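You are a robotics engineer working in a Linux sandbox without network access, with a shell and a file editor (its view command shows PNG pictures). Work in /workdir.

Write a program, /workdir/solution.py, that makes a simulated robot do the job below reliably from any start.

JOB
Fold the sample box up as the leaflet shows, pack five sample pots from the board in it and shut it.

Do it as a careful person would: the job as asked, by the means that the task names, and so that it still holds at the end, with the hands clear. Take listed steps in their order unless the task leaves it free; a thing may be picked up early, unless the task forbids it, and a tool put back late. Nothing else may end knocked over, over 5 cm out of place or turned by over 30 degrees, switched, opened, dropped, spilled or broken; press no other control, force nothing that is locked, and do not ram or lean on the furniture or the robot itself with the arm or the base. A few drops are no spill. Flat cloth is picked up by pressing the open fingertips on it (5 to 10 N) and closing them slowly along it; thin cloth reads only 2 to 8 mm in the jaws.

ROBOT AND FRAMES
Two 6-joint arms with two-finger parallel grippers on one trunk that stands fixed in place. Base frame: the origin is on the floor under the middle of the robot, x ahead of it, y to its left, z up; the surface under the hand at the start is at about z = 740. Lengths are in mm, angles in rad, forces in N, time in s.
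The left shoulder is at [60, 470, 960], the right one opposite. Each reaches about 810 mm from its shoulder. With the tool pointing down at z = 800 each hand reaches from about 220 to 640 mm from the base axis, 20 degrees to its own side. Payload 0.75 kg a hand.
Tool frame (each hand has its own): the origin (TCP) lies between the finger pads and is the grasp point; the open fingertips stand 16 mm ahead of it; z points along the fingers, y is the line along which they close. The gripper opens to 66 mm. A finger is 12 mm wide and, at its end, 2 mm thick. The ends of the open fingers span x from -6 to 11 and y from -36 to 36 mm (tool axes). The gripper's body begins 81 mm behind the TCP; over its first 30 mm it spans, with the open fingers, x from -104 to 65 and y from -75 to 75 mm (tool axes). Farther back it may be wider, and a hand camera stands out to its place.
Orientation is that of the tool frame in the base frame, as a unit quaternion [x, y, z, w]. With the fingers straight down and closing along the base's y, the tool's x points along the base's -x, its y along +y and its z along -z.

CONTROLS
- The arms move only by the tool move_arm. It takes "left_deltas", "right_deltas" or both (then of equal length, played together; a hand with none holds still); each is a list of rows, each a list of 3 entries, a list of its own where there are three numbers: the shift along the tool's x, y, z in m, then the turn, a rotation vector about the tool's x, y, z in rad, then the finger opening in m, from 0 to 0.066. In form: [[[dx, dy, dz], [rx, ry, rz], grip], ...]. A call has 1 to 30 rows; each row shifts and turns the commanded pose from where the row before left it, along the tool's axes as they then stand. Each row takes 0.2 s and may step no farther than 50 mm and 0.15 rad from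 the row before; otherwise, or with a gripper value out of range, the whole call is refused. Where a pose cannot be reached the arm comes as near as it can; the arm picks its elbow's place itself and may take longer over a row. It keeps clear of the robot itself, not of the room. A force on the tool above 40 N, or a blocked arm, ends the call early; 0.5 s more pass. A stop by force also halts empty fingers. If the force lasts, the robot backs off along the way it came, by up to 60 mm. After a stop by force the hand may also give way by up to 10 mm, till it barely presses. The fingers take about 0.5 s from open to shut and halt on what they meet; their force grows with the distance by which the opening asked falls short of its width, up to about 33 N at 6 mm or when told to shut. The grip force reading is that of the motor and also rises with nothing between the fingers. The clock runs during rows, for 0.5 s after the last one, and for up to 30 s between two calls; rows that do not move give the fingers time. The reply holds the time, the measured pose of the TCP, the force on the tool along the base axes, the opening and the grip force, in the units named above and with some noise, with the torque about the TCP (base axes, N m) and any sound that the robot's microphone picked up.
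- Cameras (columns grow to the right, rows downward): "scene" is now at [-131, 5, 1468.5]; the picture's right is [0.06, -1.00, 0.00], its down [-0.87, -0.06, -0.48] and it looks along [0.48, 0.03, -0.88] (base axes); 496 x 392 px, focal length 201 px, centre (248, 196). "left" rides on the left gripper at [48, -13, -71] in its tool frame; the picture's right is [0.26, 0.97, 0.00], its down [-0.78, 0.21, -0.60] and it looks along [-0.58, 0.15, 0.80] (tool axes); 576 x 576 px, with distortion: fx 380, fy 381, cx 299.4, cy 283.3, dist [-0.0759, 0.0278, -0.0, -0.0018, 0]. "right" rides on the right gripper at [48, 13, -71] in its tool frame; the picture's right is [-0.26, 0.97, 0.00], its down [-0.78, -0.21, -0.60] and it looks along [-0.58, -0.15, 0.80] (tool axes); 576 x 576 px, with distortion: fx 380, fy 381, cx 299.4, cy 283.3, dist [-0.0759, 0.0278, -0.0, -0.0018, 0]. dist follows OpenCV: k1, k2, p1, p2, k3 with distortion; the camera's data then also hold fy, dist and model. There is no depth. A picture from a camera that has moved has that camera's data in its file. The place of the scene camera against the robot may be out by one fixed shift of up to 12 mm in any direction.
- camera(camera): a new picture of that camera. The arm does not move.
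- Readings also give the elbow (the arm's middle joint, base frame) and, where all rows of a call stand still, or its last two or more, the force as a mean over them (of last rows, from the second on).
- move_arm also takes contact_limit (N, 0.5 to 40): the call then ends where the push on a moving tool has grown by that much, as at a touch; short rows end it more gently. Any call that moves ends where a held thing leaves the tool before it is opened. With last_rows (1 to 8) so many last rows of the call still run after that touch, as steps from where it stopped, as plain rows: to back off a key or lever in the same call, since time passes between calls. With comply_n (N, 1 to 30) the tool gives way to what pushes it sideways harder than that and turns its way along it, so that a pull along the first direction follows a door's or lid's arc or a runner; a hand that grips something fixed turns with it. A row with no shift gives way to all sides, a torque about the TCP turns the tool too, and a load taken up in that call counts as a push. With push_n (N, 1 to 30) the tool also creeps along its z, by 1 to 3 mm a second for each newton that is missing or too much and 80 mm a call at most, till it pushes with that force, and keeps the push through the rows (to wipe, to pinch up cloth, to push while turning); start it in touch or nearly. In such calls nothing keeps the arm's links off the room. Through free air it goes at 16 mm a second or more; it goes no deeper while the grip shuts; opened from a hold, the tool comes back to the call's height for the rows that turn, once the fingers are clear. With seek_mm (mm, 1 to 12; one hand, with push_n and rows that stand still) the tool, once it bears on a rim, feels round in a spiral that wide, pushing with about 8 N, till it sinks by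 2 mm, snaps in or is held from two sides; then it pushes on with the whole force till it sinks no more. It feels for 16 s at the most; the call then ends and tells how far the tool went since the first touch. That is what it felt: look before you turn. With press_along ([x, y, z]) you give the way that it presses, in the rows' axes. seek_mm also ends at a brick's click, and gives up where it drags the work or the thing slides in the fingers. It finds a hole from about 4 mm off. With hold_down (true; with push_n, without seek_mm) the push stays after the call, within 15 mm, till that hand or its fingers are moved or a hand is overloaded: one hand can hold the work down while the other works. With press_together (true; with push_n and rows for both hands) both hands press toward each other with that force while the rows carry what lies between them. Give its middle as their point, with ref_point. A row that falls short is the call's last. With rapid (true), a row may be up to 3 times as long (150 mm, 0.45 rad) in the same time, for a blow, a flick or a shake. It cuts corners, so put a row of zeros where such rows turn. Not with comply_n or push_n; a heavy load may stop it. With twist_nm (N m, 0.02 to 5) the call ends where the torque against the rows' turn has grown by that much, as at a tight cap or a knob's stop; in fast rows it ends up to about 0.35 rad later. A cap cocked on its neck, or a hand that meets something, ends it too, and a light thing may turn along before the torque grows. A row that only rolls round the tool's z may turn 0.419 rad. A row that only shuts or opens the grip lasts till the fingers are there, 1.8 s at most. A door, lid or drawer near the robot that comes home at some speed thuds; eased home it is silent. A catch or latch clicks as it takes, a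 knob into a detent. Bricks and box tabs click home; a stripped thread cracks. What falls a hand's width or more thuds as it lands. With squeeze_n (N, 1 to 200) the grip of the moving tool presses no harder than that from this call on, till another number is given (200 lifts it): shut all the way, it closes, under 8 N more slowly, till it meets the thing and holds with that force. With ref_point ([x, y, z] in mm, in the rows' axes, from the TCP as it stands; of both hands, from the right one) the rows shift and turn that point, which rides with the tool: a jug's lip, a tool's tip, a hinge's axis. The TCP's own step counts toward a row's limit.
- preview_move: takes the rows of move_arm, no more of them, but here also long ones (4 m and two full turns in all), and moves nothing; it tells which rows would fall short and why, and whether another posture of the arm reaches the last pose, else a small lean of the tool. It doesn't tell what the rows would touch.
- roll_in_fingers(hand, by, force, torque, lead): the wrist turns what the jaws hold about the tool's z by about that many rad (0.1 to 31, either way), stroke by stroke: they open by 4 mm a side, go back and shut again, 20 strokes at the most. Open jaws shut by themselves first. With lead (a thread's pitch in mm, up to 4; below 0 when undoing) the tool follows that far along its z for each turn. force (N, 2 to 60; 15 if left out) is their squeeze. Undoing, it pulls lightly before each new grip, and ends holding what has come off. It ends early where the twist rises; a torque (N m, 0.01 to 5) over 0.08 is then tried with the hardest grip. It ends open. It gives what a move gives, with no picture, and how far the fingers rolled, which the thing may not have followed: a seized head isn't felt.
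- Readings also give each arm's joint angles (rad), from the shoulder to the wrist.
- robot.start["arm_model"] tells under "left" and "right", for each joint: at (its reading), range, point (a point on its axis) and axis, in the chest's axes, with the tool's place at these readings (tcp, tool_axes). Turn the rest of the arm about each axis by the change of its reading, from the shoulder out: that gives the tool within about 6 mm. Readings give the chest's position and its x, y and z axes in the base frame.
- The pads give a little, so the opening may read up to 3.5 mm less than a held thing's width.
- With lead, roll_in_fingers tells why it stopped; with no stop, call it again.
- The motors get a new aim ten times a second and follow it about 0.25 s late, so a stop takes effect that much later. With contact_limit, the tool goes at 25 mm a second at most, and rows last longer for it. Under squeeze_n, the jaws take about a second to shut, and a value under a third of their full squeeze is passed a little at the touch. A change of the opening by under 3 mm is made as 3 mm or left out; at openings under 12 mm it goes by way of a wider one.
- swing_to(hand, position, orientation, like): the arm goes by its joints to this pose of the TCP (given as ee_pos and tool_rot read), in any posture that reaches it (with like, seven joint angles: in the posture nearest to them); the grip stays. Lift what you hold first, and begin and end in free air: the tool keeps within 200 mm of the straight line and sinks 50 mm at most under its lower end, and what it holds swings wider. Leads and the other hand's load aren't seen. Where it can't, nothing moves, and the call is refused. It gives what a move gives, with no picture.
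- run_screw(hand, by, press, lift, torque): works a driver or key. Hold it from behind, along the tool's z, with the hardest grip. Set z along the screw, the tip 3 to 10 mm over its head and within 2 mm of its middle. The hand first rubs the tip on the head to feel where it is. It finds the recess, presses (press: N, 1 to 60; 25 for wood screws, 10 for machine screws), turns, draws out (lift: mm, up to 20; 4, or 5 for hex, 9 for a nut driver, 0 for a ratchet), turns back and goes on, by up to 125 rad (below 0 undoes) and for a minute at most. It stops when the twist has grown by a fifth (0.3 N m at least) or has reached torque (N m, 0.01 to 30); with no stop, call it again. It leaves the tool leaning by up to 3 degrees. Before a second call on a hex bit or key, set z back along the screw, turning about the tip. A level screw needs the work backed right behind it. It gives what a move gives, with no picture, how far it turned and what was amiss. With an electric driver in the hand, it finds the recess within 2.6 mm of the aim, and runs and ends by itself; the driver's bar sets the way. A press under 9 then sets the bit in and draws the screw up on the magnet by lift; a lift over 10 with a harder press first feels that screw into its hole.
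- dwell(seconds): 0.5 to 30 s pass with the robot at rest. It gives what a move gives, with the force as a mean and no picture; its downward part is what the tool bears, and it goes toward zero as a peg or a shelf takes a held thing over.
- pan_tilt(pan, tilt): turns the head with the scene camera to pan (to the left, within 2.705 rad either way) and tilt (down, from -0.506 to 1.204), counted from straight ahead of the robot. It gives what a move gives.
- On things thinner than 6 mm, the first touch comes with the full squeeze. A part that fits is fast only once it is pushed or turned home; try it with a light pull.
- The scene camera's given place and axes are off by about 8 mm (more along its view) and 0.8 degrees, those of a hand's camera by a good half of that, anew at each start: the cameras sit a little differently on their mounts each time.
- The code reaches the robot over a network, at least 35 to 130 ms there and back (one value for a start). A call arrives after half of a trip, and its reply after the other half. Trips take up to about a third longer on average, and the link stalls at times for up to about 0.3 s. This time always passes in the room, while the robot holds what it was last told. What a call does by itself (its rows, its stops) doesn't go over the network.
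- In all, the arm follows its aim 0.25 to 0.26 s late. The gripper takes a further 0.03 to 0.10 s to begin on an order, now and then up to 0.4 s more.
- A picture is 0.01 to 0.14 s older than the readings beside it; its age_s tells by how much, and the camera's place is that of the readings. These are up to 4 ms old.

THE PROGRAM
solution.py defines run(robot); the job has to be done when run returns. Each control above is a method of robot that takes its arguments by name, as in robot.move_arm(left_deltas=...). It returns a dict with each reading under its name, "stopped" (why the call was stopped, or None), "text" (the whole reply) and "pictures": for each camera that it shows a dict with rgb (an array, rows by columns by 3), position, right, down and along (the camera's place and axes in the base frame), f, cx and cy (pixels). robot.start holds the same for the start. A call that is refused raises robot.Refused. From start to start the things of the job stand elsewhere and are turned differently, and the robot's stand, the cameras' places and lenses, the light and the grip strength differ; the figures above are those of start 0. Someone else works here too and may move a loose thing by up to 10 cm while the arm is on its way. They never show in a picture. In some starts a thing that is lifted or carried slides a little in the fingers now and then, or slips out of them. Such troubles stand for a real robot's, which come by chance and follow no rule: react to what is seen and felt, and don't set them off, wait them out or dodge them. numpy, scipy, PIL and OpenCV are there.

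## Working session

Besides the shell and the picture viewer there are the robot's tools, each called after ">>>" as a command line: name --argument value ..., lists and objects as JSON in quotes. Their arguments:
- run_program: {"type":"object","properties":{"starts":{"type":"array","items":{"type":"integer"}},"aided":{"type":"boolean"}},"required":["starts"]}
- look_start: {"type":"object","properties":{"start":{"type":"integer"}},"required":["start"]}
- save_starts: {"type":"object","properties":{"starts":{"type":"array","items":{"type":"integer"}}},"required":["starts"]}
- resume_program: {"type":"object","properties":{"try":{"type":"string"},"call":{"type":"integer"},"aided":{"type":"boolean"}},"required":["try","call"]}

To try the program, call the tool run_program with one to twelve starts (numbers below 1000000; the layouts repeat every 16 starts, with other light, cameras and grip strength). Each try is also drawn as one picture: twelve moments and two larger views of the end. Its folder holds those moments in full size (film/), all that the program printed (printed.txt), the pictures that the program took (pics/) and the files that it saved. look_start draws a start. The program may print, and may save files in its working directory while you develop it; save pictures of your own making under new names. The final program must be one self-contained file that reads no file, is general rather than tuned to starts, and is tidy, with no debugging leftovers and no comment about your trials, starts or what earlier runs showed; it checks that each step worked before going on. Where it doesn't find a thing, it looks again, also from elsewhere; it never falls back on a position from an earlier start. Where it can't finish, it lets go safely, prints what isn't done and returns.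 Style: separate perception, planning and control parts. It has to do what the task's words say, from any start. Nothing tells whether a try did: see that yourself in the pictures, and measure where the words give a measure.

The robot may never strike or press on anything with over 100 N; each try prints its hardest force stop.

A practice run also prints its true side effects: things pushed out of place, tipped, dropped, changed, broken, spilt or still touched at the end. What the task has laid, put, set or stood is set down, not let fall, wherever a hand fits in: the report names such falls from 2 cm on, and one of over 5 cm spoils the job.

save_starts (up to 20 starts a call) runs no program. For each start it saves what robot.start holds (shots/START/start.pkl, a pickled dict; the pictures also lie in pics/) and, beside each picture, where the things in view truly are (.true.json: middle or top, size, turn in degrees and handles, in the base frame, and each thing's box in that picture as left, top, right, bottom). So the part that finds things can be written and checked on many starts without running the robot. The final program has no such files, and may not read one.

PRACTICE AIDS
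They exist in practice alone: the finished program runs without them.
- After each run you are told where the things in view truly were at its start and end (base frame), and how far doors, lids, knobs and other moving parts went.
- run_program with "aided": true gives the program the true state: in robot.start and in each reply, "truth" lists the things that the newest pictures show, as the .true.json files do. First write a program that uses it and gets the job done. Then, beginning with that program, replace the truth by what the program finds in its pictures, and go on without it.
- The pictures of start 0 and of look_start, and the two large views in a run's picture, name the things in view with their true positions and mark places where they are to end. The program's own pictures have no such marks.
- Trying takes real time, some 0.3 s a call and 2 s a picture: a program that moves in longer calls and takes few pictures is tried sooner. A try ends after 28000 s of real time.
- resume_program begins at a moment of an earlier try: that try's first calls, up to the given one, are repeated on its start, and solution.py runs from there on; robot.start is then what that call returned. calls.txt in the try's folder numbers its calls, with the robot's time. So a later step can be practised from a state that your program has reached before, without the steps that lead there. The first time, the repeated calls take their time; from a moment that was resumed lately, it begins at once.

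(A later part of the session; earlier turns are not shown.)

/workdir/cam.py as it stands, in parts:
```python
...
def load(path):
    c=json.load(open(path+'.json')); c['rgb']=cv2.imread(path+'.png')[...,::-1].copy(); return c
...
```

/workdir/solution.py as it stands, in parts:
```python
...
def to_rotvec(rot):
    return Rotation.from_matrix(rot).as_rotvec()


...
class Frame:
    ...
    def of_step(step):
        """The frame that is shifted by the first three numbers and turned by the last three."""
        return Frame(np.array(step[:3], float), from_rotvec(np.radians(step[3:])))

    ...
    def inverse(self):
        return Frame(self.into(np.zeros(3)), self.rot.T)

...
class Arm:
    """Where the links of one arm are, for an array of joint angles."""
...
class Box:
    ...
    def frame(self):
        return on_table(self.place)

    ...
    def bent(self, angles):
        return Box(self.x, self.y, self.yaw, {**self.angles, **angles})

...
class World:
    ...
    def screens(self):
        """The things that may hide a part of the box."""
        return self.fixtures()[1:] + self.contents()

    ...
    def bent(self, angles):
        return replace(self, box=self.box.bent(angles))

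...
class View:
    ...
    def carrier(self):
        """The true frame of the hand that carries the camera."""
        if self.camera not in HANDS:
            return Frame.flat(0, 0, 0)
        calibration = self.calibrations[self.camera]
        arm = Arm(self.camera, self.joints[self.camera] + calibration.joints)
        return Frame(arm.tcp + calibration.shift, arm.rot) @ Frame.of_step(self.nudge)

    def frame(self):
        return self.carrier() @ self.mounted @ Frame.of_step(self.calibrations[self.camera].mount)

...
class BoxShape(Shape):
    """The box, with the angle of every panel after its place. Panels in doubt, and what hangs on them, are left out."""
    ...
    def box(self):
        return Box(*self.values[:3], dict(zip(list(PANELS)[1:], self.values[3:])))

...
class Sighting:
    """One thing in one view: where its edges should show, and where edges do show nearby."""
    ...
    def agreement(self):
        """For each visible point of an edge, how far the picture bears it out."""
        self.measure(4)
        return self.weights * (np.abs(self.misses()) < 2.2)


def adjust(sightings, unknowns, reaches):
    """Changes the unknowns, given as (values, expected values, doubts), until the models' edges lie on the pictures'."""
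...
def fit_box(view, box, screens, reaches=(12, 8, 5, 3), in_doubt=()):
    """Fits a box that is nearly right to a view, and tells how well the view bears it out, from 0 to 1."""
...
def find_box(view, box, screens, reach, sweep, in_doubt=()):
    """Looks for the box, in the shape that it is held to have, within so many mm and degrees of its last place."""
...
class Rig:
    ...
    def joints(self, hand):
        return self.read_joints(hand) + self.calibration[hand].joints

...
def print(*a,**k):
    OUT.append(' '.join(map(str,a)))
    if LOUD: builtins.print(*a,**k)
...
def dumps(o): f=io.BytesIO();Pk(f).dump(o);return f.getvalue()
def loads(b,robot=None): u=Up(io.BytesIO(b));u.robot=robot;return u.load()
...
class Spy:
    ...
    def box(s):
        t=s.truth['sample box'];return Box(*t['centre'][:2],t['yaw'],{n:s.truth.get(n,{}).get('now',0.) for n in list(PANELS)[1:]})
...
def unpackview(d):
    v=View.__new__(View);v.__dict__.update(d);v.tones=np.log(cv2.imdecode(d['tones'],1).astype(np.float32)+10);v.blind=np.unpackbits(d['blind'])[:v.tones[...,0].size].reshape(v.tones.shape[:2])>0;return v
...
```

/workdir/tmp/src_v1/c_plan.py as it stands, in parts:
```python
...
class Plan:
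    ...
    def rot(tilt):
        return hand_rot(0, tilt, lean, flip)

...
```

>>> run_program --starts '[1,3,6,12]' --aided true

```text
start 1: the program ran to its end; ended at 1329 s after 526 calls; force stops 0; side effects: none; picture: runs/086_start1/film.png
truly, at the start (base frame, mm): sample box middle [315.0, 136.0, 741.0], turned -98.0 degrees; sample pot middle [314.0, -292.0, 761.0], turned -177.0 degrees; sample box inside top [316.0, 135.0, 743.0], turned -98.0 degrees; sample pot middle [412.0, -152.0, 761.0], turned 115.0 degrees; sample pot middle [322.0, -141.0, 761.0], turned 132.0 degrees; sample pot middle [363.0, -222.0, 761.0], turned 149.0 degrees; sample pot middle [273.0, -211.0, 761.0], turned 166.0 degrees; sample box right side middle [297.0, 11.0, 741.0], turned to 0.0 degrees (shut 90.0, open 0.0); sample box right back ear middle [395.0, -3.0, 741.0], turned to 0.0 degrees (shut 90.0, open 0.0); sample box back wall middle [413.0, 122.0, 741.0], turned to -0.0 degrees (shut 90.0, open 0.0); sample box right lid wing middle [492.0, -6.0, 741.0], turned to 0.0 degrees (shut 90.0, open 0.0); sample box lid middle [505.0, 109.0, 741.0], turned to 0.0 degrees (shut 90.0, open 0.0); sample box front wall middle [217.0, 149.0, 741.0], turned to -0.0 degrees (shut 90.0, open 0.0); board middle [330.0, -199.0, 744.0], turned 145.0 degrees; sample box left side middle [332.0, 260.0, 741.0], turned to 0.0 degrees (shut 90.0, open 0.0); sample box left back ear middle [429.0, 247.0, 741.0], turned to 0.0 degrees (shut 90.0, open 0.0)
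truly, at the end (base frame, mm): sample box middle [297.0, 163.0, 742.0], turned 6.0 degrees; sample pot middle [314.0, -292.0, 761.0], turned -177.0 degrees; sample box inside top [297.0, 165.0, 743.0], turned 6.0 degrees; sample pot middle [412.0, -152.0, 761.0], turned 115.0 degrees; sample pot middle [322.0, -141.0, 761.0], turned 132.0 degrees; sample pot middle [363.0, -222.0, 761.0], turned 149.0 degrees; sample pot middle [273.0, -211.0, 761.0], turned 166.0 degrees; sample box wall top middle [304.0, 93.0, 791.0], turned to 79.9 degrees (shut 90.0, open 0.0); sample box left side middle [196.0, 153.0, 766.0], turned to 88.8 degrees (shut 90.0, open 0.0); sample box left front ear middle [232.0, 85.0, 767.0], turned to 89.6 degrees (shut 90.0, open 0.0); sample box inner wall middle [304.0, 96.0, 768.0], turned to 99.2 degrees (shut 90.0, open 0.0); sample box front wall middle [305.0, 89.0, 766.0], turned to 89.5 degrees (shut 90.0, open 0.0); sample box left back ear middle [216.0, 229.0, 767.0], turned to 84.8 degrees (shut 90.0, open 0.0); sample box right back ear middle [364.0, 244.0, 766.0], turned to 83.1 degrees (shut 90.0, open 0.0); sample box right side middle [398.0, 173.0, 766.0], turned to 89.4 degrees (shut 90.0, open 0.0); sample box back wall middle [287.0, 262.0, 742.0], turned to 0.0 degrees (shut 90.0, open 0.0)
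truly, parts that move: sample box right side turns from 90 (shut) to 0 (open) degrees: 0 at the start, 0 to 142.8 on the way, 89.4 at the end; sample box right back ear turns from 90 (shut) to 0 (open) degrees: 0 at the start, -14.2 to 142.2 on the way, 83.1 at the end; sample box back wall turns from 90 (shut) to 0 (open) degrees: -0 at the start, -0.9 to 0.4 on the way, 0 at the end; sample box right lid wing turns from 90 (shut) to 0 (open) degrees: 0 at the start, -0.1 to 59.2 on the way, 26.1 at the end; sample box lid turns from 90 (shut) to 0 (open) degrees: 0 at the start, -0.2 to 2.8 on the way, -0 at the end; sample box front wall turns from 90 (shut) to 0 (open) degrees: -0 at the start, -1.2 to 90.5 on the way, 89.5 at the end; sample box left side turns from 90 (shut) to 0 (open) degrees: 0 at the start, 0 to 145.2 on the way, 88.8 at the end; sample box left back ear turns from 90 (shut) to 0 (open) degrees: 0 at the start, -20.5 to 144.9 on the way, 84.8 at the end
Traceback (most recent call last): | File "solution.py", line 2399, in fold | File "solution.py", line 2465, in next_step | <run_path>.Trouble: the right lid wing cannot be reached | Traceback (most recent call last): | File "solution.py", line 2603, in run | File "solution.py", line 2591, in work | File "solution.py", line 2408, in fold | AttributeError: 'NoneType' object has no attribute 'way'
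12 done 2 troubles ['right lid wing'] 1328s

start 3: the program ran to its end; ended at 359 s after 138 calls; force stops 0; side effects: none; picture: runs/086_start3/film.png
truly, at the start (base frame, mm): sample box middle [341.0, 211.0, 741.0], turned -88.0 degrees; sample pot middle [330.0, -129.0, 761.0], turned 37.0 degrees; sample box inside top [342.0, 211.0, 743.0], turned -88.0 degrees; sample pot middle [283.0, -58.0, 761.0], turned 71.0 degrees; sample pot middle [373.0, -50.0, 761.0], turned 54.0 degrees; sample pot middle [377.0, -200.0, 761.0], turned 3.0 degrees; sample pot middle [420.0, -121.0, 761.0], turned 20.0 degrees; board middle [363.0, -107.0, 744.0], turned 33.0 degrees; sample box right side middle [344.0, 85.0, 741.0], turned to 0.0 degrees (shut 90.0, open 0.0); sample box right front ear middle [244.0, 82.0, 741.0], turned to -0.0 degrees (shut 90.0, open 0.0); sample box front wall middle [242.0, 208.0, 741.0], turned to -0.0 degrees (shut 90.0, open 0.0); sample box right back ear middle [442.0, 88.0, 741.0], turned to 0.0 degrees (shut 90.0, open 0.0); sample box back wall middle [439.0, 214.0, 741.0], turned to -0.0 degrees (shut 90.0, open 0.0); sample box left side middle [337.0, 337.0, 741.0], turned to 0.0 degrees (shut 90.0, open 0.0); sample box left front ear middle [237.0, 334.0, 741.0], turned to -0.0 degrees (shut 90.0, open 0.0); sample box right lid wing middle [539.0, 101.0, 741.0], turned to 0.0 degrees (shut 90.0, open 0.0)
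truly, at the end (base frame, mm): sample box middle [320.0, 204.0, 742.0], turned -87.0 degrees; sample pot middle [330.0, -129.0, 761.0], turned 37.0 degrees; sample box inside top [322.0, 204.0, 743.0], turned -87.0 degrees; sample pot middle [283.0, -58.0, 761.0], turned 71.0 degrees; sample pot middle [373.0, -50.0, 761.0], turned 54.0 degrees; sample pot middle [377.0, -200.0, 761.0], turned 3.0 degrees; sample pot middle [420.0, -121.0, 761.0], turned 20.0 degrees; sample box right side middle [326.0, 97.0, 765.0], turned to 76.1 degrees (shut 90.0, open 0.0); sample box right back ear middle [398.0, 127.0, 772.0], turned to 83.5 degrees (shut 90.0, open 0.0); sample box right front ear middle [226.0, 91.0, 765.0], turned to -1.2 degrees (shut 90.0, open 0.0); sample box front wall middle [222.0, 199.0, 742.0], turned to 0.1 degrees (shut 90.0, open 0.0); sample box left side middle [315.0, 307.0, 766.0], turned to 85.9 degrees (shut 90.0, open 0.0); sample box back wall middle [419.0, 209.0, 742.0], turned to -0.0 degrees (shut 90.0, open 0.0); sample box wall top middle [194.0, 198.0, 742.0], turned to -0.0 degrees (shut 90.0, open 0.0); sample box left front ear middle [215.0, 307.0, 766.0], turned to -8.9 degrees (shut 90.0, open 0.0); sample box left back ear middle [413.0, 317.0, 766.0], turned to -9.1 degrees (shut 90.0, open 0.0)
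truly, parts that move: sample box right side turns from 90 (shut) to 0 (open) degrees: 0 at the start, 0 to 142.8 on the way, 76.1 at the end; sample box right front ear turns from 90 (shut) to 0 (open) degrees: -0 at the start, -14 to 0.5 on the way, -1.2 at the end; sample box front wall turns from 90 (shut) to 0 (open) degrees: -0 at the start, -0 to 0.4 on the way, 0.1 at the end; sample box right back ear turns from 90 (shut) to 0 (open) degrees: 0 at the start, -14.3 to 141.6 on the way, 83.5 at the end; sample box back wall turns from 90 (shut) to 0 (open) degrees: -0 at the start, -0.1 to 0.4 on the way, -0 at the end; sample box left side turns from 90 (shut) to 0 (open) degrees: 0 at the start, 0 to 147.4 on the way, 85.9 at the end; sample box left front ear turns from 90 (shut) to 0 (open) degrees: -0 at the start, -26.5 to -0 on the way, -8.9 at the end; sample box right lid wing turns from 90 (shut) to 0 (open) degrees: 0 at the start, 0 to 0.4 on the way, 0.4 at the end
Traceback (most recent call last): | File "solution.py", line 2399, in fold | File "solution.py", line 2465, in next_step | <run_path>.Trouble: the right front ear cannot be reached | Traceback (most recent call last): | File "solution.py", line 2603, in run | File "solution.py", line 2591, in work | File "solution.py", line 2408, in fold | AttributeError: 'NoneType' object has no attribute 'way'
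3 done 0 troubles ['right front ear'] 368s

start 6: the program ran to its end; ended at 745 s after 290 calls; force stops 0; side effects: none; picture: runs/086_start6/film.png
truly, at the start (base frame, mm): sample box middle [370.0, 232.0, 741.0], turned -65.0 degrees; sample pot middle [491.0, -49.0, 761.0], turned -165.0 degrees; sample box inside top [371.0, 233.0, 743.0], turned -65.0 degrees; sample pot middle [404.0, -22.0, 761.0], turned 178.0 degrees; sample pot middle [506.0, -132.0, 761.0], turned -131.0 degrees; sample pot middle [420.0, -105.0, 761.0], turned -148.0 degrees; sample pot middle [475.0, 35.0, 761.0], turned 161.0 degrees; sample box right front ear middle [333.0, 76.0, 741.0], turned to -0.0 degrees (shut 90.0, open 0.0); sample box front wall middle [280.0, 190.0, 741.0], turned to -0.0 degrees (shut 90.0, open 0.0); sample box wall top middle [255.0, 178.0, 741.0], turned to -0.0 degrees (shut 90.0, open 0.0); sample box inner wall middle [230.0, 167.0, 741.0], turned to -0.0 degrees (shut 90.0, open 0.0); sample box right side middle [424.0, 118.0, 741.0], turned to 0.0 degrees (shut 90.0, open 0.0); sample box left front ear middle [225.0, 304.0, 741.0], turned to -0.0 degrees (shut 90.0, open 0.0); sample box right back ear middle [512.0, 161.0, 741.0], turned to 0.0 degrees (shut 90.0, open 0.0); sample box back wall middle [459.0, 275.0, 741.0], turned to -0.0 degrees (shut 90.0, open 0.0); sample box left side middle [316.0, 346.0, 741.0], turned to 0.0 degrees (shut 90.0, open 0.0)
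truly, at the end (base frame, mm): sample box middle [406.0, 397.0, 742.0], turned 150.0 degrees; sample pot middle [457.0, -72.0, 761.0], turned -147.0 degrees; sample box inside top [405.0, 396.0, 743.0], turned 150.0 degrees; sample pot middle [367.0, -72.0, 761.0], turned -165.0 degrees; sample pot middle [498.0, -146.0, 761.0], turned -113.0 degrees; sample pot middle [407.0, -147.0, 761.0], turned -130.0 degrees; sample pot middle [417.0, 3.0, 761.0], turned 178.0 degrees; sample box right front ear middle [381.0, 505.0, 768.0], turned to 71.4 degrees (shut 90.0, open 0.0); sample box inner wall middle [476.0, 516.0, 766.0], turned to 58.2 degrees (shut 90.0, open 0.0); sample box wall top middle [470.0, 506.0, 742.0], turned to 12.4 degrees (shut 90.0, open 0.0); sample box front wall middle [456.0, 483.0, 742.0], turned to -0.0 degrees (shut 90.0, open 0.0); sample box right side middle [317.0, 450.0, 766.0], turned to 84.8 degrees (shut 90.0, open 0.0); sample box left front ear middle [508.0, 424.0, 768.0], turned to 82.2 degrees (shut 90.0, open 0.0); sample box right back ear middle [303.0, 373.0, 768.0], turned to 85.2 degrees (shut 90.0, open 0.0); sample box left side middle [495.0, 345.0, 766.0], turned to 86.0 degrees (shut 90.0, open 0.0); sample box left back ear middle [435.0, 297.0, 768.0], turned to 87.6 degrees (shut 90.0, open 0.0)
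truly, parts that move: sample box right front ear turns from 90 (shut) to 0 (open) degrees: -0 at the start, -13.6 to 123.4 on the way, 71.4 at the end; sample box front wall turns from 90 (shut) to 0 (open) degrees: -0 at the start, -1.4 to 0.3 on the way, -0 at the end; sample box wall top turns from 90 (shut) to 0 (open) degrees: -0 at the start, -0 to 32.4 on the way, 12.4 at the end; sample box inner wall turns from 90 (shut) to 0 (open) degrees: -0 at the start, -0 to 101.4 on the way, 58.2 at the end; sample box right side turns from 90 (shut) to 0 (open) degrees: 0 at the start, 0 to 142.6 on the way, 84.8 at the end; sample box left front ear turns from 90 (shut) to 0 (open) degrees: -0 at the start, -21 to 140.7 on the way, 82.2 at the end; sample box right back ear turns from 90 (shut) to 0 (open) degrees: 0 at the start, -13.8 to 145.3 on the way, 85.2 at the end; sample box back wall turns from 90 (shut) to 0 (open) degrees: -0 at the start, -0.8 to -0 on the way, 0 at the end
Traceback (most recent call last): | File "solution.py", line 2399, in fold | File "solution.py", line 2465, in next_step | <run_path>.Trouble: the front wall cannot be reached | Traceback (most recent call last): | File "solution.py", line 2603, in run | File "solution.py", line 2591, in work | File "solution.py", line 2408, in fold | AttributeError: 'NoneType' object has no attribute 'way'
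9 done 0 troubles ['front wall'] 783s

start 12: the program ran to its end; ended at 1801 s after 745 calls; force stops 0; side effects: none; picture: runs/086_start12/film.png
truly, at the start (base frame, mm): sample box middle [336.0, 204.0, 741.0], turned -102.0 degrees; sample pot middle [415.0, -126.0, 761.0], turned 168.0 degrees; sample box inside top [337.0, 203.0, 743.0], turned -102.0 degrees; sample pot middle [552.0, -64.0, 761.0], turned 117.0 degrees; sample pot middle [462.0, -55.0, 761.0], turned 134.0 degrees; sample pot middle [458.0, -205.0, 761.0], turned -175.0 degrees; sample pot middle [505.0, -134.0, 761.0], turned 151.0 degrees; sample box right side middle [310.0, 80.0, 741.0], turned to 0.0 degrees (shut 90.0, open 0.0); sample box right back ear middle [407.0, 61.0, 741.0], turned to 0.0 degrees (shut 90.0, open 0.0); sample box back wall middle [432.0, 184.0, 741.0], turned to -0.0 degrees (shut 90.0, open 0.0); sample box right front ear middle [213.0, 100.0, 741.0], turned to -0.0 degrees (shut 90.0, open 0.0); sample box front wall middle [239.0, 223.0, 741.0], turned to -0.0 degrees (shut 90.0, open 0.0); sample box wall top middle [211.0, 229.0, 741.0], turned to -0.0 degrees (shut 90.0, open 0.0); sample box inner wall middle [185.0, 234.0, 741.0], turned to -0.0 degrees (shut 90.0, open 0.0); board middle [472.0, -112.0, 744.0], turned 147.0 degrees; sample box right lid wing middle [504.0, 51.0, 741.0], turned to 0.0 degrees (shut 90.0, open 0.0)
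truly, at the end (base frame, mm): sample box middle [352.0, 151.0, 741.0], turned -19.0 degrees; sample pot middle [411.0, 164.0, 755.0], turned 164.0 degrees; sample box inside top [353.0, 153.0, 743.0], turned -19.0 degrees; sample pot middle [314.0, 196.0, 755.0], turned 152.0 degrees; sample pot middle [354.0, 152.0, 755.0], turned -154.0 degrees; sample pot middle [265.0, 5.0, 752.0], turned 147.0 degrees; sample pot middle [458.0, -205.0, 761.0], turned -175.0 degrees; sample box wall top middle [329.0, 84.0, 791.0], turned to 85.1 degrees (shut 90.0, open 0.0); sample box front wall middle [328.0, 80.0, 766.0], turned to 89.4 degrees (shut 90.0, open 0.0); sample box inner wall middle [331.0, 87.0, 767.0], turned to 94.0 degrees (shut 90.0, open 0.0); sample box left side middle [256.0, 183.0, 766.0], turned to 89.8 degrees (shut 90.0, open 0.0); sample box right side middle [449.0, 118.0, 766.0], turned to 89.3 degrees (shut 90.0, open 0.0); board middle [472.0, -112.0, 744.0], turned 147.0 degrees; sample box left back ear middle [305.0, 243.0, 766.0], turned to 86.6 degrees (shut 90.0, open 0.0); sample box right back ear middle [446.0, 196.0, 766.0], turned to 86.4 degrees (shut 90.0, open 0.0); sample box back wall middle [382.0, 240.0, 757.0], turned to 38.0 degrees (shut 90.0, open 0.0)
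truly, parts that move: sample box right side turns from 90 (shut) to 0 (open) degrees: 0 at the start, 0 to 143.3 on the way, 89.3 at the end; sample box right back ear turns from 90 (shut) to 0 (open) degrees: 0 at the start, -15.8 to 146.3 on the way, 86.4 at the end; sample box back wall turns from 90 (shut) to 0 (open) degrees: -0 at the start, -0.9 to 38.5 on the way, 38 at the end; sample box right front ear turns from 90 (shut) to 0 (open) degrees: -0 at the start, -15.2 to 144.7 on the way, 89.6 at the end; sample box front wall turns from 90 (shut) to 0 (open) degrees: -0 at the start, -0.5 to 90.5 on the way, 89.4 at the end; sample box wall top turns from 90 (shut) to 0 (open) degrees: -0 at the start, -0 to 90.2 on the way, 85.1 at the end; sample box inner wall turns from 90 (shut) to 0 (open) degrees: -0 at the start, -0 to 109 on the way, 94 at the end; sample box right lid wing turns from 90 (shut) to 0 (open) degrees: 0 at the start, -0.1 to 168 on the way, 99.2 at the end
Traceback (most recent call last): | File "solution.py", line 2588, in carry | File "solution.py", line 2349, in carry | File "solution.py", line 2119, in confirm | <run_path>.Astray: the box is not where it was
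14 done 7 troubles ['pots'] 1714s
```

```bash
cd /workdir; for s in 3 6; do echo "#### $s"; grep -v "fit\|^== before\|^  File\|^    \S.*(.*)$" runs/086_start$s/out.txt | cut -c1-120 | head -95; done
```

```text
#### 3
   views 5 | 341,211,-88 
   views 9 | 341,211,-88 
   survey 0.9 0.4 | 341,211,-88 
== survey call 39 t 107 341,211,-88 
  plan left side left 19 0.0
   seat -2.5 | 341,211,-88 
   rock 64.0 42.0 40.5 | 341,213,-88 LS:11
   rock 51.4 45.1 40.5 | 340,214,-89 LS:53
   rock 41.3 39.5 36.5 | 341,213,-88 LS:70
   the flap is no 2.1 | 340,214,-88 LS:58
   the flap has l 1.8 | 345,208,-88 LS:126
   peak | 342,212,-88 LS:147 LFE:-26 LBE:-27
== left side call 76 t 199 340,208,-88 LS:87 LFE:-9 LBE:-9
  plan right side left 10 2.75
   seat -1.5 | 340,208,-88 
   rock 56.3 38.5 40.5 | 340,211,-89 RS:12
   rock 45.8 45.8 40.5 | 340,213,-89 RS:49
   rock 43.4 41.6 36.5 | 340,213,-89 RS:65
   the flap is no 1.8 | 340,210,-88 RS:59
   the flap has l 1.8 | 338,209,-89 RS:128
   peak | 338,207,-88 RS:143 RFE:-14 RBE:-14
== right side call 115 t 295 336,208,-88 RS:84 RFE:-1 RBE:-1
  plan right back ear left 16 0.0
   the ear has no 2.4 | 337,206,-89 RS:90 RBE:61
   the ear has no 2.1 | 338,212,-90 RBE:110
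   the ear has no 2.8 | 329,209,-86 RS:79 RBE:142
== right back ear call 138 t 359 320,204,-87 RS:76 RBE:84
   station [502.8 220.6 -82.3] | 320,204,-87 
   station [502.8 220.6 -82.3] | 320,204,-87 
Traceback (most recent call last):
<run_path>.Trouble: the right front ear cannot be reached

During handling of the above exception, another exception occurred:

Traceback (most recent call last):
AttributeError: 'NoneType' object has no attribute 'way'

#### 6
   views 5 | 370,232,-65 
   views 9 | 370,232,-65 
   survey 0.8 0.3 | 370,232,-65 
== survey call 37 t 94 370,232,-65 
   station [394.8 354.3 -65.2] | 370,232,-65 
  plan left side left 17 2.75
   seat -2.5 | 390,340,-67 
   rock 50.8 46.2 40.5 | 390,341,-67 LS:40
   rock 45.8 43.0 36.5 | 391,341,-67 LS:61
   the flap is no 2.1 | 392,339,-66 LS:57
   the flap has l 2.1 | 395,340,-66 LS:127
   peak | 393,341,-66 LS:146 LFE:-21 LBE:-21
== left side call 83 t 204 393,334,-66 LS:86 LFE:-6 LBE:-6
  plan right side left 14 0.0
   seat -2.0 | 393,334,-66 
   rock 58.4 39.2 40.5 | 393,332,-66 RS:9
   rock 54.2 45.8 40.5 | 391,337,-67 RS:45
   rock 43.8 42.0 36.5 | 391,339,-67 RS:64
   the flap is no 2.1 | 391,337,-66 RS:58
   the flap has l 2.1 | 390,338,-67 RS:128
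   peak | 391,336,-66 RS:143 RFE:-14 RBE:-14
== right side call 121 t 301 387,336,-66 RS:84 RFE:0 RBE:0
  plan right front ear left 20 0.0
   the ear has no 2.1 | 419,330,-87 RS:89 RFE:35
   the ear has no 2.1 | 435,328,-96 RFE:80
   the ear has no 4.2 | 448,327,-99 RS:77 RFE:123
== right front ear call 149 t 369 453,329,-99 RFE:72
  plan right back ear left 20 0.0
   the ear has no 3.1 | 453,326,-99 RS:90 RBE:63
   the ear has no 2.1 | 456,329,-101 RBE:113
   the ear has no 2.1 | 459,329,-101 RS:84 RBE:145
== right back ear call 173 t 442 455,324,-101 RBE:86
  plan left front ear left 20 0.0
   the ear has no 2.1 | 455,331,-101 LS:87 LFE:53
   the ear has no 2.1 | 458,326,-99 LFE:105
   the ear has no 3.1 | 460,324,-98 LS:79 LFE:141
== left front ear call 195 t 501 466,326,-99 LFE:83
  plan left back ear left 20 0.0
   the ear has no 2.1 | 462,333,-101 LS:89 LBE:51
   the ear has no 2.1 | 463,328,-99 LBE:109
   the ear has no 2.1 | 469,324,-97 LS:85 LBE:149
== left back ear call 218 t 564 474,322,-97 LS:79 LBE:88
   station [ 415.   392.6 -212.3] | 474,322,-97 
   the wall is no 1.8 | 474,323,-97 
  plan wall top left 14 0.0
   seat -2.0 | 406,395,148 
   rock 58.4 50.0 45.8 | 408,398,148 WT:24 IW:16
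   rock 51.8 48.3 40.8 | 406,394,148 WT:21 IW:34
   rock 47.9 45.5 39.0 | 406,394,148 WT:18 IW:45
   rock 45.1 41.3 37.2 | 406,394,148 WT:15 IW:58
   the fingers do 4.9 | 405,395,149 WT:23 IW:67
   hem 1.8 | 404,395,149 WT:32 IW:96
   hem 1.8 | 405,396,150 WT:28 IW:101
== wall top call 273 t 704 404,396,150 WT:12 IW:58
  plan left side upright left 20 0.0
   the wall is no 1.8 | 405,395,150 LS:80
== left side upright call 281 t 723 403,396,149 LS:86
  plan right side upright left 13 6.666666666666667
   the wall is no 2.1 | 401,397,150 RS:80
== right side upright call 290 t 745 406,397,150 RS:85
   station | 406,397,150 
   station | 406,397,150 
Traceback (most recent call last):
<run_path>.Trouble: the front wall cannot be reached

During handling of the above exception, another exception occurred:

Traceback (most recent call last):
AttributeError: 'NoneType' object has no attribute 'way'
```

```bash
cd /workdir; f(){ grep -v "^== before\|^  File\|^    \S.*(.*)$\|^ *[~^]\|^$\|Traceback\|During" runs/086_start$1/out.txt | cut -c1-130; }; echo "### 1"; f 1 | grep -v "fit\|the ear has\|the flap" ; echo "### 12";  f 12 | grep -v "fit.* 0 0\.[6-9]\|fit.* 54 0\.[6-9]\|the ear has\|the flap"
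```

```text
### 1
   views 5 | 315,136,-98 
   views 9 | 315,136,-98 
   survey 0.9 0.7 | 315,136,-98 
== survey call 36 t 94 315,136,-98 
   station [395.7 206.1 -98. ] | 315,136,-98 
  plan left side left 20 0.0
   seat -2.0 | 398,205,-101 
   rock 52.2 46.2 40.5 | 398,205,-101 LS:41
   rock 45.0 43.5 36.5 | 398,205,-101 LS:60
   peak | 398,205,-100 LS:145 LFE:-20 LBE:-20
== left side call 83 t 204 394,201,-100 LS:86 LFE:-5 LBE:-5
  plan right side left 10 2.75
   seat -1.5 | 394,201,-100 
   rock 56.6 45.6 40.5 | 394,201,-100 RS:41
   rock 44.3 42.9 36.5 | 395,204,-100 RS:62
   peak | 395,201,-100 RS:143 RFE:-14 RBE:-14
== right side call 118 t 285 394,204,-100 RS:84 RFE:0 RBE:0
  plan right back ear left 20 0.0
== right back ear call 141 t 350 384,200,-100 RBE:84
  plan left back ear left 20 0.0
== left back ear call 163 t 407 375,196,-99 LBE:86
  plan left front ear left 10 0.0
== left front ear call 185 t 468 372,195,-99 LS:83 LFE:85
   station [518.7 178.4 -93.9] | 372,195,-99 
   the wall is no 1.7 | 373,196,-99 RS:80
  plan right front ear left 20 0.0
== right front ear call 218 t 560 531,176,-102 RS:78 RFE:86
   station [ 528.3  158.5 -102. ] | 531,176,-102 
   the wall is no 1.7 | 531,176,-102 
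  plan wall top left 3 4.0
   seat -1.5 | 532,160,-102 
   rock 54.9 50.5 45.8 | 531,160,-102 WT:25 IW:16
   rock 50.9 49.6 40.8 | 532,160,-102 WT:27 IW:28
   rock 49.4 47.3 39.0 | 531,160,-102 WT:24 IW:36
   rock 46.5 44.5 37.2 | 530,161,-102 WT:21 IW:47
   rock 43.1 38.2 35.7 | 530,160,-102 WT:19 IW:60
   the fingers do 5.5 | 529,161,-102 WT:21 IW:69
   hem 4.2 | 526,162,-102 WT:86 IW:53
   hem 4.0 | 524,162,-102 WT:90 IW:49
== wall top call 281 t 715 528,161,-101 WT:51 IW:41
  plan left side upright left 16 3.75
   the wall is no 1.7 | 528,160,-102 LS:80
== left side upright call 290 t 736 530,158,-101 LS:86
  plan right side upright left 13 6.666666666666667
   the wall is no 1.7 | 530,157,-101 RS:79
== right side upright call 299 t 758 530,156,-101 RS:85
   station [ 408.3  227.1 -165.9] | 530,156,-101 
   the wall is no 1.7 | 530,157,-101 LS:80
  plan front wall left 4 0.0
   seat -2.5 | 409,221,-165 
   rock 53.6 48.5 41.7 | 409,221,-165 RFE:90 FW:39 WT:82 IW:37 LFE:87
   rock 46.4 44.1 37.7 | 409,222,-165 RFE:86 FW:60 WT:67 IW:39
   stood | 409,222,-165 RFE:92 FW:89 WT:50 LFE:91
   rolled | 409,222,-165 RS:89 WT:83 IW:63
   squeezed 8.4 | 410,221,-165 RFE:90 WT:70 IW:110 LFE:90
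   sheared 8.9 | 409,222,-165 FW:90 WT:78 IW:103
   SOUND 341 ['heard: click, click'] ['heard']
   sheared 8.9 | 409,222,-165 WT:80 IW:100
   sheared 8.9 | 410,222,-165 
== front wall call 350 t 897 410,222,-165 LS:89
   station [ 618.5   86.6 -295.4] | 410,222,-165 
   the wall is no 1.9 | 408,223,-166 
  plan left lid wing left 17 2.75
   seat -1.5 | 618,91,65 
   rock 43.5 38.2 30.8 | 618,90,65 LLW:40
   rock 37.2 36.5 27.4 | 619,90,65 LLW:60
   peak | 618,87,66 LLW:172
== left lid wing call 400 t 1027 619,89,65 LLW:102
  plan right lid wing left 13 6.75
   seat -1.5 | 619,89,65 
   rock 45.8 29.8 30.8 | 619,90,65 
   rock 45.4 29.8 30.8 | 620,89,65 
   rock 45.2 28.7 30.8 | 620,89,65 
   rock 45.0 30.2 30.8 | 620,90,65 
   rock 44.6 31.5 30.8 | 620,90,65 
   TROUBLE the edge keeps slipping off the finger | 620,89,65 
   found 3.0 | 620,89,65 
  plan lid flap left 12 4.0
   seat -2.5 | 620,89,65 
   rock 37.6 29.1 29.7 | 617,89,65 
   rock 38.4 37.0 29.7 | 618,88,65 LF:40
   rock 37.4 37.2 26.3 | 619,88,65 LF:56
== lid flap call 480 t 1226 622,93,66 LF:66
   station [ 306.6  177.8 -359.3] | 622,93,66 
   the wall is no 1.9 | 620,89,66 
  plan right lid wing left 7 4.0
   seat -1.5 | 306,170,1 
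   rock 48.5 36.9 30.8 | 305,166,3 RLW:40
   rock 37.6 36.5 27.4 | 304,165,3 RLW:59
   found 27.0 | 297,163,6 
   station [ 323.9  146.1 -359.3] | 297,163,6 
   station [ 323.9  146.1 -359.3] | 297,163,6 
<run_path>.Trouble: the right lid wing cannot be reached
    self.spent += [plan.way] * touched
AttributeError: 'NoneType' object has no attribute 'way'
### 12
   views 5 | 336,204,-102 
   views 9 | 336,204,-102 
   survey 0.8 0.4 | 336,204,-102 
== survey call 37 t 97 336,204,-102 
  plan left side left 20 0.0
   seat -2.5 | 336,204,-102 
   rock 52.2 46.0 40.5 | 337,206,-101 LS:41
   rock 48.0 43.5 36.5 | 337,204,-101 LS:60
   peak | 338,202,-101 LS:146 LFE:-23 LBE:-23
== left side call 70 t 177 335,199,-101 LS:86 LFE:-7 LBE:-7
   station [ 477.7  261.4 -110.8] | 335,199,-101 
   the wall is no 1.8 | 334,202,-101 LS:80
  plan right side left 20 0.0
   seat -1.5 | 487,256,-111 
   rock 54.5 45.5 40.5 | 487,256,-111 RS:40
   rock 44.8 44.5 36.5 | 488,257,-111 RS:57
   peak | 489,255,-111 RS:143 RFE:-15 RBE:-16
== right side call 115 t 280 489,261,-111 RS:85 RFE:-0 RBE:-1
  plan right front ear left 17 0.0
== right front ear call 137 t 338 498,260,-113 RFE:86
  plan left front ear left 20 0.0
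== left front ear call 159 t 398 483,265,-113 LS:71 LFE:87
  plan right back ear left 13 0.0
== right back ear call 182 t 464 481,267,-116 RBE:86
  plan left back ear left 18 0.0
== left back ear call 205 t 529 477,262,-113 LS:80 LBE:87
  plan wall top left 9 0.0
   seat -2.0 | 477,262,-113 
   rock 56.0 50.5 45.8 | 476,262,-113 WT:25 IW:16
   rock 50.8 49.2 40.8 | 478,261,-113 WT:28 IW:27
   rock 47.8 45.2 39.0 | 476,262,-113 WT:23 IW:41
   rock 44.5 40.5 37.2 | 474,263,-113 WT:20 IW:55
   the fingers do 6.5 | 475,263,-113 WT:25 IW:63
   hem 3.8 | 472,263,-113 WT:85 IW:53
   hem 4.0 | 471,263,-113 WT:90 IW:48
== wall top call 250 t 634 476,261,-113 WT:51 IW:37
  plan left side upright left 20 0.0
   the wall is no 1.8 | 476,260,-113 
== left side upright call 259 t 656 477,259,-112 LS:86
  plan right side upright left 20 0.0
   the wall is no 2.0 | 480,262,-113 RS:80
== right side upright call 267 t 671 482,263,-113 RS:85
   station [ 459.6  327.1 -152.6] | 482,263,-113 
   the wall is no 1.8 | 482,264,-113 LS:80
  plan front wall left 1 0.0
   seat -2.5 | 465,319,-153 
   rock 53.0 48.5 41.7 | 465,319,-153 RFE:89 FW:39 WT:83 IW:35
   rock 46.5 45.0 37.7 | 465,319,-153 RFE:86 FW:57 WT:66 IW:37
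   stood | 467,318,-153 RFE:89 FW:86 WT:51 LFE:89
   rolled | 468,318,-154 RS:89 RFE:91 FW:90 WT:88 IW:59 LS:89 LFE:91
   squeezed 8.5 | 466,318,-153 RFE:90 WT:71 IW:109 LFE:90
   sheared 9.0 | 465,318,-153 WT:79 IW:102
   SOUND 308 ['heard: click, click'] ['heard']
   sheared 8.8 | 465,318,-153 WT:81 IW:99
   sheared 8.8 | 464,318,-153 
== front wall call 317 t 798 465,318,-153 
   station [ 337.3  502.3 -157.6] | 465,318,-153 
   the wall is no 2.0 | 463,315,-151 
  plan lid flap left 20 0.0
   seat -1.5 | 344,496,-158 
   rock 46.0 28.0 29.7 | 346,493,-158 
   rock 46.2 29.0 29.7 | 347,494,-158 
   rock 46.5 28.2 29.7 | 347,494,-158 
   rock 46.2 27.5 29.7 | 347,494,-158 
   rock 46.5 29.5 29.7 | 348,494,-158 LF:2
   TROUBLE the edge keeps slipping off the finger | 346,496,-158 
   found 6.0 | 347,496,-158 
  plan lid flap left 17 2.75
   seat -1.0 | 347,496,-158 
   rock 46.0 28.0 29.7 | 347,496,-158 LF:10
   rock 39.8 38.0 29.7 | 347,499,-158 LF:49
   rock 36.0 34.8 26.3 | 347,499,-158 LF:65
== lid flap call 407 t 1024 349,492,-158 LF:68
  plan right lid wing left 12 2.75
   fit 410 l 0 0.57 [-9.5  0.7  0.3] RFE:+7 WT:+16 IW:-18 LFE:+7
   fit 410 l 40 0.58 [-9.8  0.6  0.4] RFE:+7 WT:+16 IW:-18 LFE:+7
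   seat -4.0 | 349,492,-158 
   rock 48.5 30.2 30.8 | 348,492,-158 
   rock 43.8 30.0 30.8 | 352,501,-155 
   rock 43.5 30.2 30.8 | 356,510,-153 
   rock 47.5 30.8 30.8 | 359,518,-150 
   rock 48.0 30.0 30.8 | 359,518,-150 
   TROUBLE the edge keeps slipping off the finger | 359,518,-150 
   found 3.0 | 359,518,-150 
  plan right lid wing left 20 0.0
   seat -2.0 | 359,518,-150 
   rock 43.8 38.0 30.8 | 359,516,-151 RLW:40
   rock 37.2 36.0 27.4 | 361,518,-151 RLW:60
   peak | 360,514,-151 RLW:168
== right lid wing call 480 t 1204 363,518,-150 RLW:99
   station [292.9 192.1 -84.1] | 363,518,-150 
   the wall is no 2.0 | 359,515,-149 
  plan left lid wing left 20 0.0
   seat -2.0 | 304,192,-84 
   rock 42.5 38.0 30.8 | 304,193,-84 LLW:40
   rock 37.8 37.0 27.4 | 305,192,-84 LLW:58
   peak | 307,197,-84 LLW:170
== left lid wing call 525 t 1312 306,192,-84 LLW:101
  plan back wall left 8 0.0
   the wing is no 2.2 | 306,193,-84 LLW:90
   the wing has l 2.2 | 305,196,-83 WT:85 IW:94 LID:15 LF:58
== back wall call 541 t 1362 305,195,-83 BW:38 LID:2
   stock 5 0 | 305,195,-83 
   station [345.7 152.  -18.2] | 305,195,-83 
   the wall is no 2.0 | 306,198,-84 
  carry left [458. -50. 749.] [406. 164. 743.] 10 lean 34.0
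   pot [-0.  -2.6  0. ] | 352,151,-19 
   the pot is not 40.5 | 352,151,-19 
   fit 566 l 0 0.55 [-3.   1.3  0.8] RFE:+6 FW:-7 WT:+11 IW:-17 LF:-8
   fit 566 l 40 0.30 [ 7.7 32.9 -0.3] RFE:+7 FW:-7 WT:+11 IW:-17 LF:-8
   the pot has sl 40.5 | 352,151,-19 
   stands [2.  4.2 0. ] | 352,151,-19 
== pot call 570 t 1421 352,151,-19 
  carry right [ 412. -121.  749.] [270.   0. 740.] 19 lean 0.0
   pot [1.6 0.6 0. ] | 352,151,-19 
   the pot is not 39.5 | 352,151,-19 
   the pot has sl 39.5 | 352,151,-19 
   stands [0.  0.7 0. ] | 352,151,-19 
== pot' call 582 t 1449 352,151,-19 
  carry left [270.   1. 740.] [308. 194. 743.] 17 lean 12.0
   pot [-1.6 -1.8  0. ] | 352,151,-19 
   the pot is not 39.0 | 352,151,-19 
   the pot has sl 39.0 | 352,151,-19 
   stands [2.2 3.2 0. ] | 352,151,-19 
== pot'' call 596 t 1477 352,151,-19 
  carry right [547. -57. 749.] [270.   0. 740.] 13 lean 24.0
   pot [3.6 0.4 0. ] | 352,151,-19 
   the pot is not 39.0 | 352,151,-19 
   the pot has sl 39.0 | 352,151,-19 
   stands [-5.7 -0.3  0. ] | 352,151,-19 
== pot''' call 608 t 1506 352,151,-19 
  carry left [264.  -0. 740.] [347. 152. 743.] 17 lean 12.0
   pot [ 0.1 -3.9  0. ] | 352,151,-19 
   the pot is not 39.5 | 352,151,-19 
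   fit 618 l 0 0.50 [-5.6  2.3  0.7] FW:-11 WT:+13 IW:-15 LF:-8 LFE:+7
   fit 618 l 40 0.47 [-5.6  2.2  0.8] FW:-11 WT:+13 IW:-15 LF:-8
   the pot has sl 39.5 | 352,151,-19 
   stands [2.4 1.2 0. ] | 352,151,-19 
== pot'''' call 622 t 1536 352,151,-19 
  carry right [ 502. -129.  749.] [270.   0. 740.] 16 lean 0.0
   pot [ 1.4 -0.5  0. ] | 352,151,-19 
   the pot is not 39.0 | 352,151,-19 
   the pot has sl 39.0 | 352,151,-19 
   stands [-0.6 -0.   0. ] | 352,151,-19 
== pot''''' call 634 t 1563 352,151,-19 
  carry left [269.  -0. 740.] [387. 111. 743.] 16 lean 12.0
   pot [-3.3 -2.2  0. ] | 352,151,-19 
   the pot is not 39.8 | 352,151,-19 
   fit 645 l 0 0.41 [-6.3  3.3  1. ] FW:-14 WT:+13 IW:-14 LF:-8 LFE:+7
   fit 645 l 40 0.37 [-6.1  4.1  0.5] FW:-7 WT:+15 IW:-13 LF:-8 LFE:+7
   TROUBLE the box is not where it was | 352,151,-19 
   found | 352,151,-19 
   stock 2 3 | 352,151,-19 
  carry left [262.   0. 740.] [387. 113. 743.] 16 lean 12.0
   pot [ 0.3 -2.2  0. ] | 352,151,-19 
   the pot is not 40.5 | 352,151,-19 
   fit 669 l 0 0.38 [-6.2  4.4  1.2] RFE:+6 FW:-15 WT:+10 IW:-10 LF:-10 LFE:+7
   fit 669 l 40 0.25 [ 23.5 -39.    0.7] FW:-14 WT:+9 IW:-11 LF:-10 LFE:+8
   TROUBLE the box is not where it was | 352,151,-19 
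   found | 352,151,-19 
   stock 2 3 | 352,151,-19 
  carry left [261.   0. 740.] [387. 113. 743.] 15 lean 12.0
   pot [-0.1 -2.1  0. ] | 352,151,-19 
   the pot is not 39.2 | 352,151,-19 
   fit 693 l 0 0.37 [-6.2  3.4  1.1] FW:-12 IW:-13 RLW:-8 LF:-10 LFE:+7
   fit 693 l 40 0.26 [ 24.  -37.2  -2.2] RFE:+6 FW:-10 IW:-10 RLW:-8 LF:-10 LFE:+10
   TROUBLE the box is not where it was | 352,151,-19 
   found | 352,151,-19 
   stock 2 3 | 352,151,-19 
  carry left [262.   3. 740.] [386. 113. 743.] 15 lean 12.0
   pot [ 0.2 -2.1  0. ] | 352,151,-19 
   the pot is not 40.5 | 352,151,-19 
   fit 717 l 0 0.37 [-5.4  6.3  1.2] FW:-15 WT:-9 IW:-10 RLW:-10 LF:-9
   fit 717 l 40 0.30 [ 29.6 -22.3   0.4] FW:-9 WT:-9 IW:-11 RLW:-10 LF:-9
   TROUBLE the box is not where it was | 352,151,-19 
   found | 352,151,-19 
   stock 2 3 | 352,151,-19 
  carry left [259.   4. 740.] [386. 113. 743.] 14 lean 12.0
   pot [ 0.1 -1.9  0. ] | 352,151,-19 
   the pot is not 40.5 | 352,151,-19 
   fit 741 l 0 0.38 [-5.6  6.2  1.2] FW:-13 WT:-17 RLW:-10 LF:-10
   fit 741 l 40 0.31 [-15.3 -25.1   2. ] WT:-14 RLW:-10 LF:-10
   TROUBLE the box is not where it was | 352,151,-19 
<run_path>.Astray: the box is not where it was
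```

```bash
cd /workdir; cat > tmp/c1.py <<'E'
exec(open('solution.py').read());print=builtins.print
from scipy.optimize import least_squares
import copy
def poses(run):
    out=[]
    for b in pickle.load(open(f'runs/{run}/looks.pkl','rb')):
        d=loads(b);v=unpackview(d['views'][0]);t=d['truth']
        if v.camera=='scene' or (out and out[-1]['n']==d['n']): continue
        w=d['world'];v.nudge[:]=0
        b0,sh0=(find_box(v,w.box.bent(t.angles),w.screens(),54,24) if d['reach'] else fit_box(v,w.box.bent(t.angles),w.screens()))
        # move the nudge so that the true box shows where the fitted one does
        C=v.carrier();v.nudge[:]=0;C0=v.carrier();N=C0.inverse()@t.frame@b0.frame.inverse()@C;v.nudge[:]=np.r_[N.origin,np.degrees(to_rotvec(N.rot))]
        s=Sighting(v,BoxShape(t),w.screens());adjust([s],[(v.nudge,0,(25,25,25,4,4,4))],(6,4,3,2))
        out.append(dict(n=d['n'],hand=v.camera,q=v.joints[v.camera],C=v.carrier(),C0=C0,sh=s.agreement().mean(),sh0=sh0,reach=d['reach'],cal=copy.deepcopy(v.calibrations[v.camera])))
    return out
if __name__=='__main__':
  for run in sys.argv[1:]:
    P=poses(run);pickle.dump([dumps(p) for p in P],open(f'tmp/poses_{run}.pkl','wb'))
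    P=[p for p in P if p['hand']=='left' and p['sh']>.65]
    def res(x,p):
        a=Arm('left',p['q']+x[:6]);F=Frame(a.tcp+x[6:9],a.rot)@Frame.of_step(x[9:15])
        return np.r_[F.origin-p['C'].origin,np.degrees(to_rotvec(F.rot@p['C'].rot.T))]
    W=np.array([1,1,1,4,4,4])/1.5
    r=least_squares(lambda x:np.r_[np.concatenate([res(x,p)*W for p in P]),x[:6]/.05,x[6:9]/3,x[9:12]/2,x[12:]/.5],np.zeros(15),loss='soft_l1')
    print(run,'fit',np.degrees(r.x[:6]),r.x[6:],'had',np.degrees(P[0]['cal'].joints),P[0]['cal'].shift)
    E0=np.array([np.r_[p['C0'].origin-p['C'].origin,np.degrees(to_rotvec(p['C0'].rot@p['C'].rot.T))] for p in P]);E=np.array([res(r.x,p) for p in P])
    np.set_printoptions(precision=2)
    for k,m in (('near',[not p['reach'] for p in P]),('far',[bool(p['reach']) for p in P])): print(' ',k,'now sd',E0[m].std(0),'mean',E0[m].mean(0),'| best sd',E[m].std(0), 'max',np.abs(E[m]).max(0))
    np.set_printoptions(precision=1)
    if run.endswith('12'):
        for p,e0,e in zip(P,E0,E):
            if not p['reach']: print('   ',p['n'],f"{p['sh0']:.2f} {p['sh']:.2f}",np.round(p['q'],1),e0,e)
E
python tmp/c1.py 086_start12 086_start1 086_start6; python - <<'E'
import json,glob
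print(open(glob.glob('/workdir/shots/1/pics/*scene*.true.json')[0]).read()[:300])
E
```

```text
086_start12 fit [-0.8  0.3 -0.   2.6  2.1 -0.2] [ 7.9 -3.   2.2 -1.6 -0.3  1.9 -0.3  0.  -0. ] had [-0.5  0.6 -0.4  2.4  2.4 -0.1] [ 0.5 -0.9  0.3]
  near now sd [3.05 3.9  4.41 0.85 0.77 0.72] mean [-7.21  2.41  2.11 -0.01  0.55  0.37] | best sd [2.95 3.46 4.14 0.85 0.81 0.72] max [ 9.38 15.57 15.08  2.66  2.16  1.82]
  far now sd [2.55 2.1  2.96 0.43 0.55 0.31] mean [-6.15  4.43  1.17 -0.25  0.39  0.32] | best sd [2.2  1.97 2.52 0.4  0.48 0.29] max [4.66 7.68 5.28 1.35 0.84 0.62]
    40 0.86 0.95 [-0.3  0.2  2.2 -0.2  0.7 -0.1] [-7.3  2.8 -4.  -0.8  0.3  0.9] [ 0.2 -0.9 -3.7 -0.4 -0.   0.6]
    73 0.73 0.80 [-0.4  0.1  2.2 -0.3  0.8 -0. ] [-9.   1.6  0.4  1.   0.1  0.2] [-1.6 -2.1 -0.1  1.3 -0.3 -0.1]
    83 0.90 0.96 [-0.8  0.7  1.3  0.   1.2 -0.4] [-6.4  3.1 -1.8 -0.   0.  -0.1] [ 0.8 -1.2 -1.8  0.1 -0.4 -0.4]
    118 0.79 0.83 [-0.7  0.3  1.9 -0.1  0.8 -0.2] [-5.9  3.1  2.6  0.2  0.7 -0.5] [ 1.2 -0.7  1.4  0.4  0.3 -0.8]
    140 0.79 0.80 [-0.2  0.3  1.9  0.   0.8  0.1] [-7.7  2.7  0.8 -0.4  0.9  1.1] [ 0.1 -1.6  0.1 -0.1  0.6  0.7]
    163 0.77 0.75 [-0.6  0.9  0.8 -0.1  1.3 -0.2] [-8.5  5.4  3.8 -0.4  0.7 -0.4] [-1.1  0.2  2.4 -0.1  0.3 -0.7]
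    186 0.78 0.80 [-0.3  0.9  0.9  0.   1.3  0.1] [-9.1  4.6  0.6  0.   0.4  1.3] [-0.9 -0.8  0.1  0.3 -0.   1. ]
    208 0.80 0.96 [-0.5  0.1  2.3 -0.   0.6 -1.7] [-8.4  1.6  3.8 -0.5 -0.2  0.2] [-1.4  0.1  1.6 -0.5 -0.2 -0.2]
    254 0.81 0.88 [-0.1  0.5  1.5 -0.2  1.1  0.3] [-11.4   5.6   4.5  -0.3   1.3   0.4] [-3.7  0.6  4.4  0.1  0.9  0.2]
    262 0.77 0.77 [-0.7  0.6  1.4  0.1  1.2 -0.4] [-5.4  5.  -1.  -0.5  0.2 -0.7] [ 1.9  0.8 -1.  -0.3 -0.2 -1. ]
    270 0.80 0.86 [-0.1  0.6  1.5 -0.2  1.1  0.3] [-10.7   5.2   3.1  -0.5   1.2   0.9] [-3.   0.1  2.9 -0.1  0.8  0.6]
    281 0.65 0.74 [-0.1  0.2  2.1 -0.2  0.7 -0.5] [-6.5  3.5 -6.  -0.1 -0.9  0.8] [ 1.4  0.4 -6.4  0.2 -1.   0.5]
    321 0.62 0.76 [-0.2  0.6  1.4 -0.   1.1 -2.2] [  3.2 -13.   16.4   2.7   2.2   2.1] [  9.4 -15.6  15.1   2.7   2.2   1.8]
    331 0.85 1.00 [-0.6  0.6  1.5  0.   1.1 -1. ] [-5.7  0.6  5.8 -0.6  0.7  0.5] [ 1.8 -2.5  4.4 -0.4  0.6  0.2]
    375 0.84 1.00 [-0.5  0.6  1.4  0.   1.1 -0.9] [-6.6  0.2  5.3 -0.6  1.1  0.2] [ 1.1 -3.1  4.7 -0.4  0.9 -0.2]
    410 0.60 0.68 [-0.8  0.2  2.1  0.1  0.7  0.3] [-9.5  3.6  4.5 -1.  -0.4  0.5] [-3.3 -0.6  3.6 -1.  -0.8  0.1]
    449 0.67 0.74 [-0.6  0.2  2.1  0.1  0.7  0.3] [-11.6   1.4  -0.2  -0.2  -1.   -0.3] [-5.1 -3.   0.4 -0.1 -1.5 -0.6]
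    483 0.80 0.80 [ 0.3  0.3  1.9 -0.   0.9  1.3] [-8.6  5.8  1.6 -0.5  1.4  1. ] [-0.9  0.4  0.5 -0.1  0.9  0.7]
    494 0.74 0.95 [-0.2  0.5  1.7 -0.1  0.9 -0.3] [-6.9  5.  -0.4  0.7  0.8  0.5] [ 1.   1.  -1.3  1.1  0.6  0.2]
    529 0.65 0.83 [-0.3  0.5  1.5 -0.   1.  -0.4] [-5.  -0.7  5.2  1.6  1.5 -0. ] [ 3.  -4.7  3.8  2.   1.3 -0.3]
    550 0.78 0.90 [-1.   0.5  1.6 -0.   1.  -1.1] [-4.5  3.4 -0.8  0.1  0.5 -0.9] [ 2.6  0.5 -2.2  0.2  0.3 -1.3]
086_start1 fit [-0.  -0.1  0.  -0.5 -0.4  2.5] [ 0.1  0.4 -1.2 -1.1 -0.5 -0.8 -0.2  0.1  0.1] had [-0.4  0.3 -0.2 -0.5 -0.3  2.5] [-0.6  0.3  0.7]
  near now sd [3.17 2.55 4.64 1.35 0.78 0.45] mean [-2.31 -2.27  0.6   0.31  0.4  -0.22] | best sd [2.89 2.42 4.51 1.39 0.74 0.43] max [11.48  7.49 12.    5.59  2.28  1.19]
  far now sd [3.75 2.77 1.67 0.5  0.61 0.34] mean [-1.58 -2.92 -1.12  0.08  0.17 -0.13] | best sd [3.67 2.31 1.45 0.48 0.63 0.35] max [7.3  6.99 4.03 1.41 1.31 0.65]
086_start6 fit [ 0.6 -0.4  0.4 -1.8 -1.7  0.2] [-3.1  1.   0.2 -1.  -0.7  0.4 -0.1  0.2  0. ] had [ 0.  -0.1  0.1 -1.9 -1.6  0.1] [-0.   0.7  0.4]
  near now sd [1.84 1.78 1.77 0.37 0.41 0.48] mean [ 2.38 -3.98 -0.6  -0.03  0.11 -0.36] | best sd [1.31 1.17 1.89 0.28 0.39 0.48] max [2.45 2.71 3.87 0.62 0.82 0.82]
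  far now sd [2.52 3.35 1.35 0.56 0.28 0.45] mean [ 2.9  -3.92  0.23 -0.11  0.06 -0.49] | best sd [1.99 2.95 1.27 0.54 0.31 0.45] max [4.1  5.73 2.18 1.12 0.58 0.8 ]
{"time_s": 0.0, "things": [{"name": "sample box", "centre": [315.0, 136.0, 741.0], "size": [203.0, 148.0, 3.0], "yaw": -98.0, "tilt": 0, "foot_top_z": [740.0, 743.0], "box": [193, 134, 264, 183]}, {"name": "sample pot", "centre": [314.0, -292.0, 761.0], "size": [42.0, 42.0, 25.0], "yaw": -177.0, "ti
```

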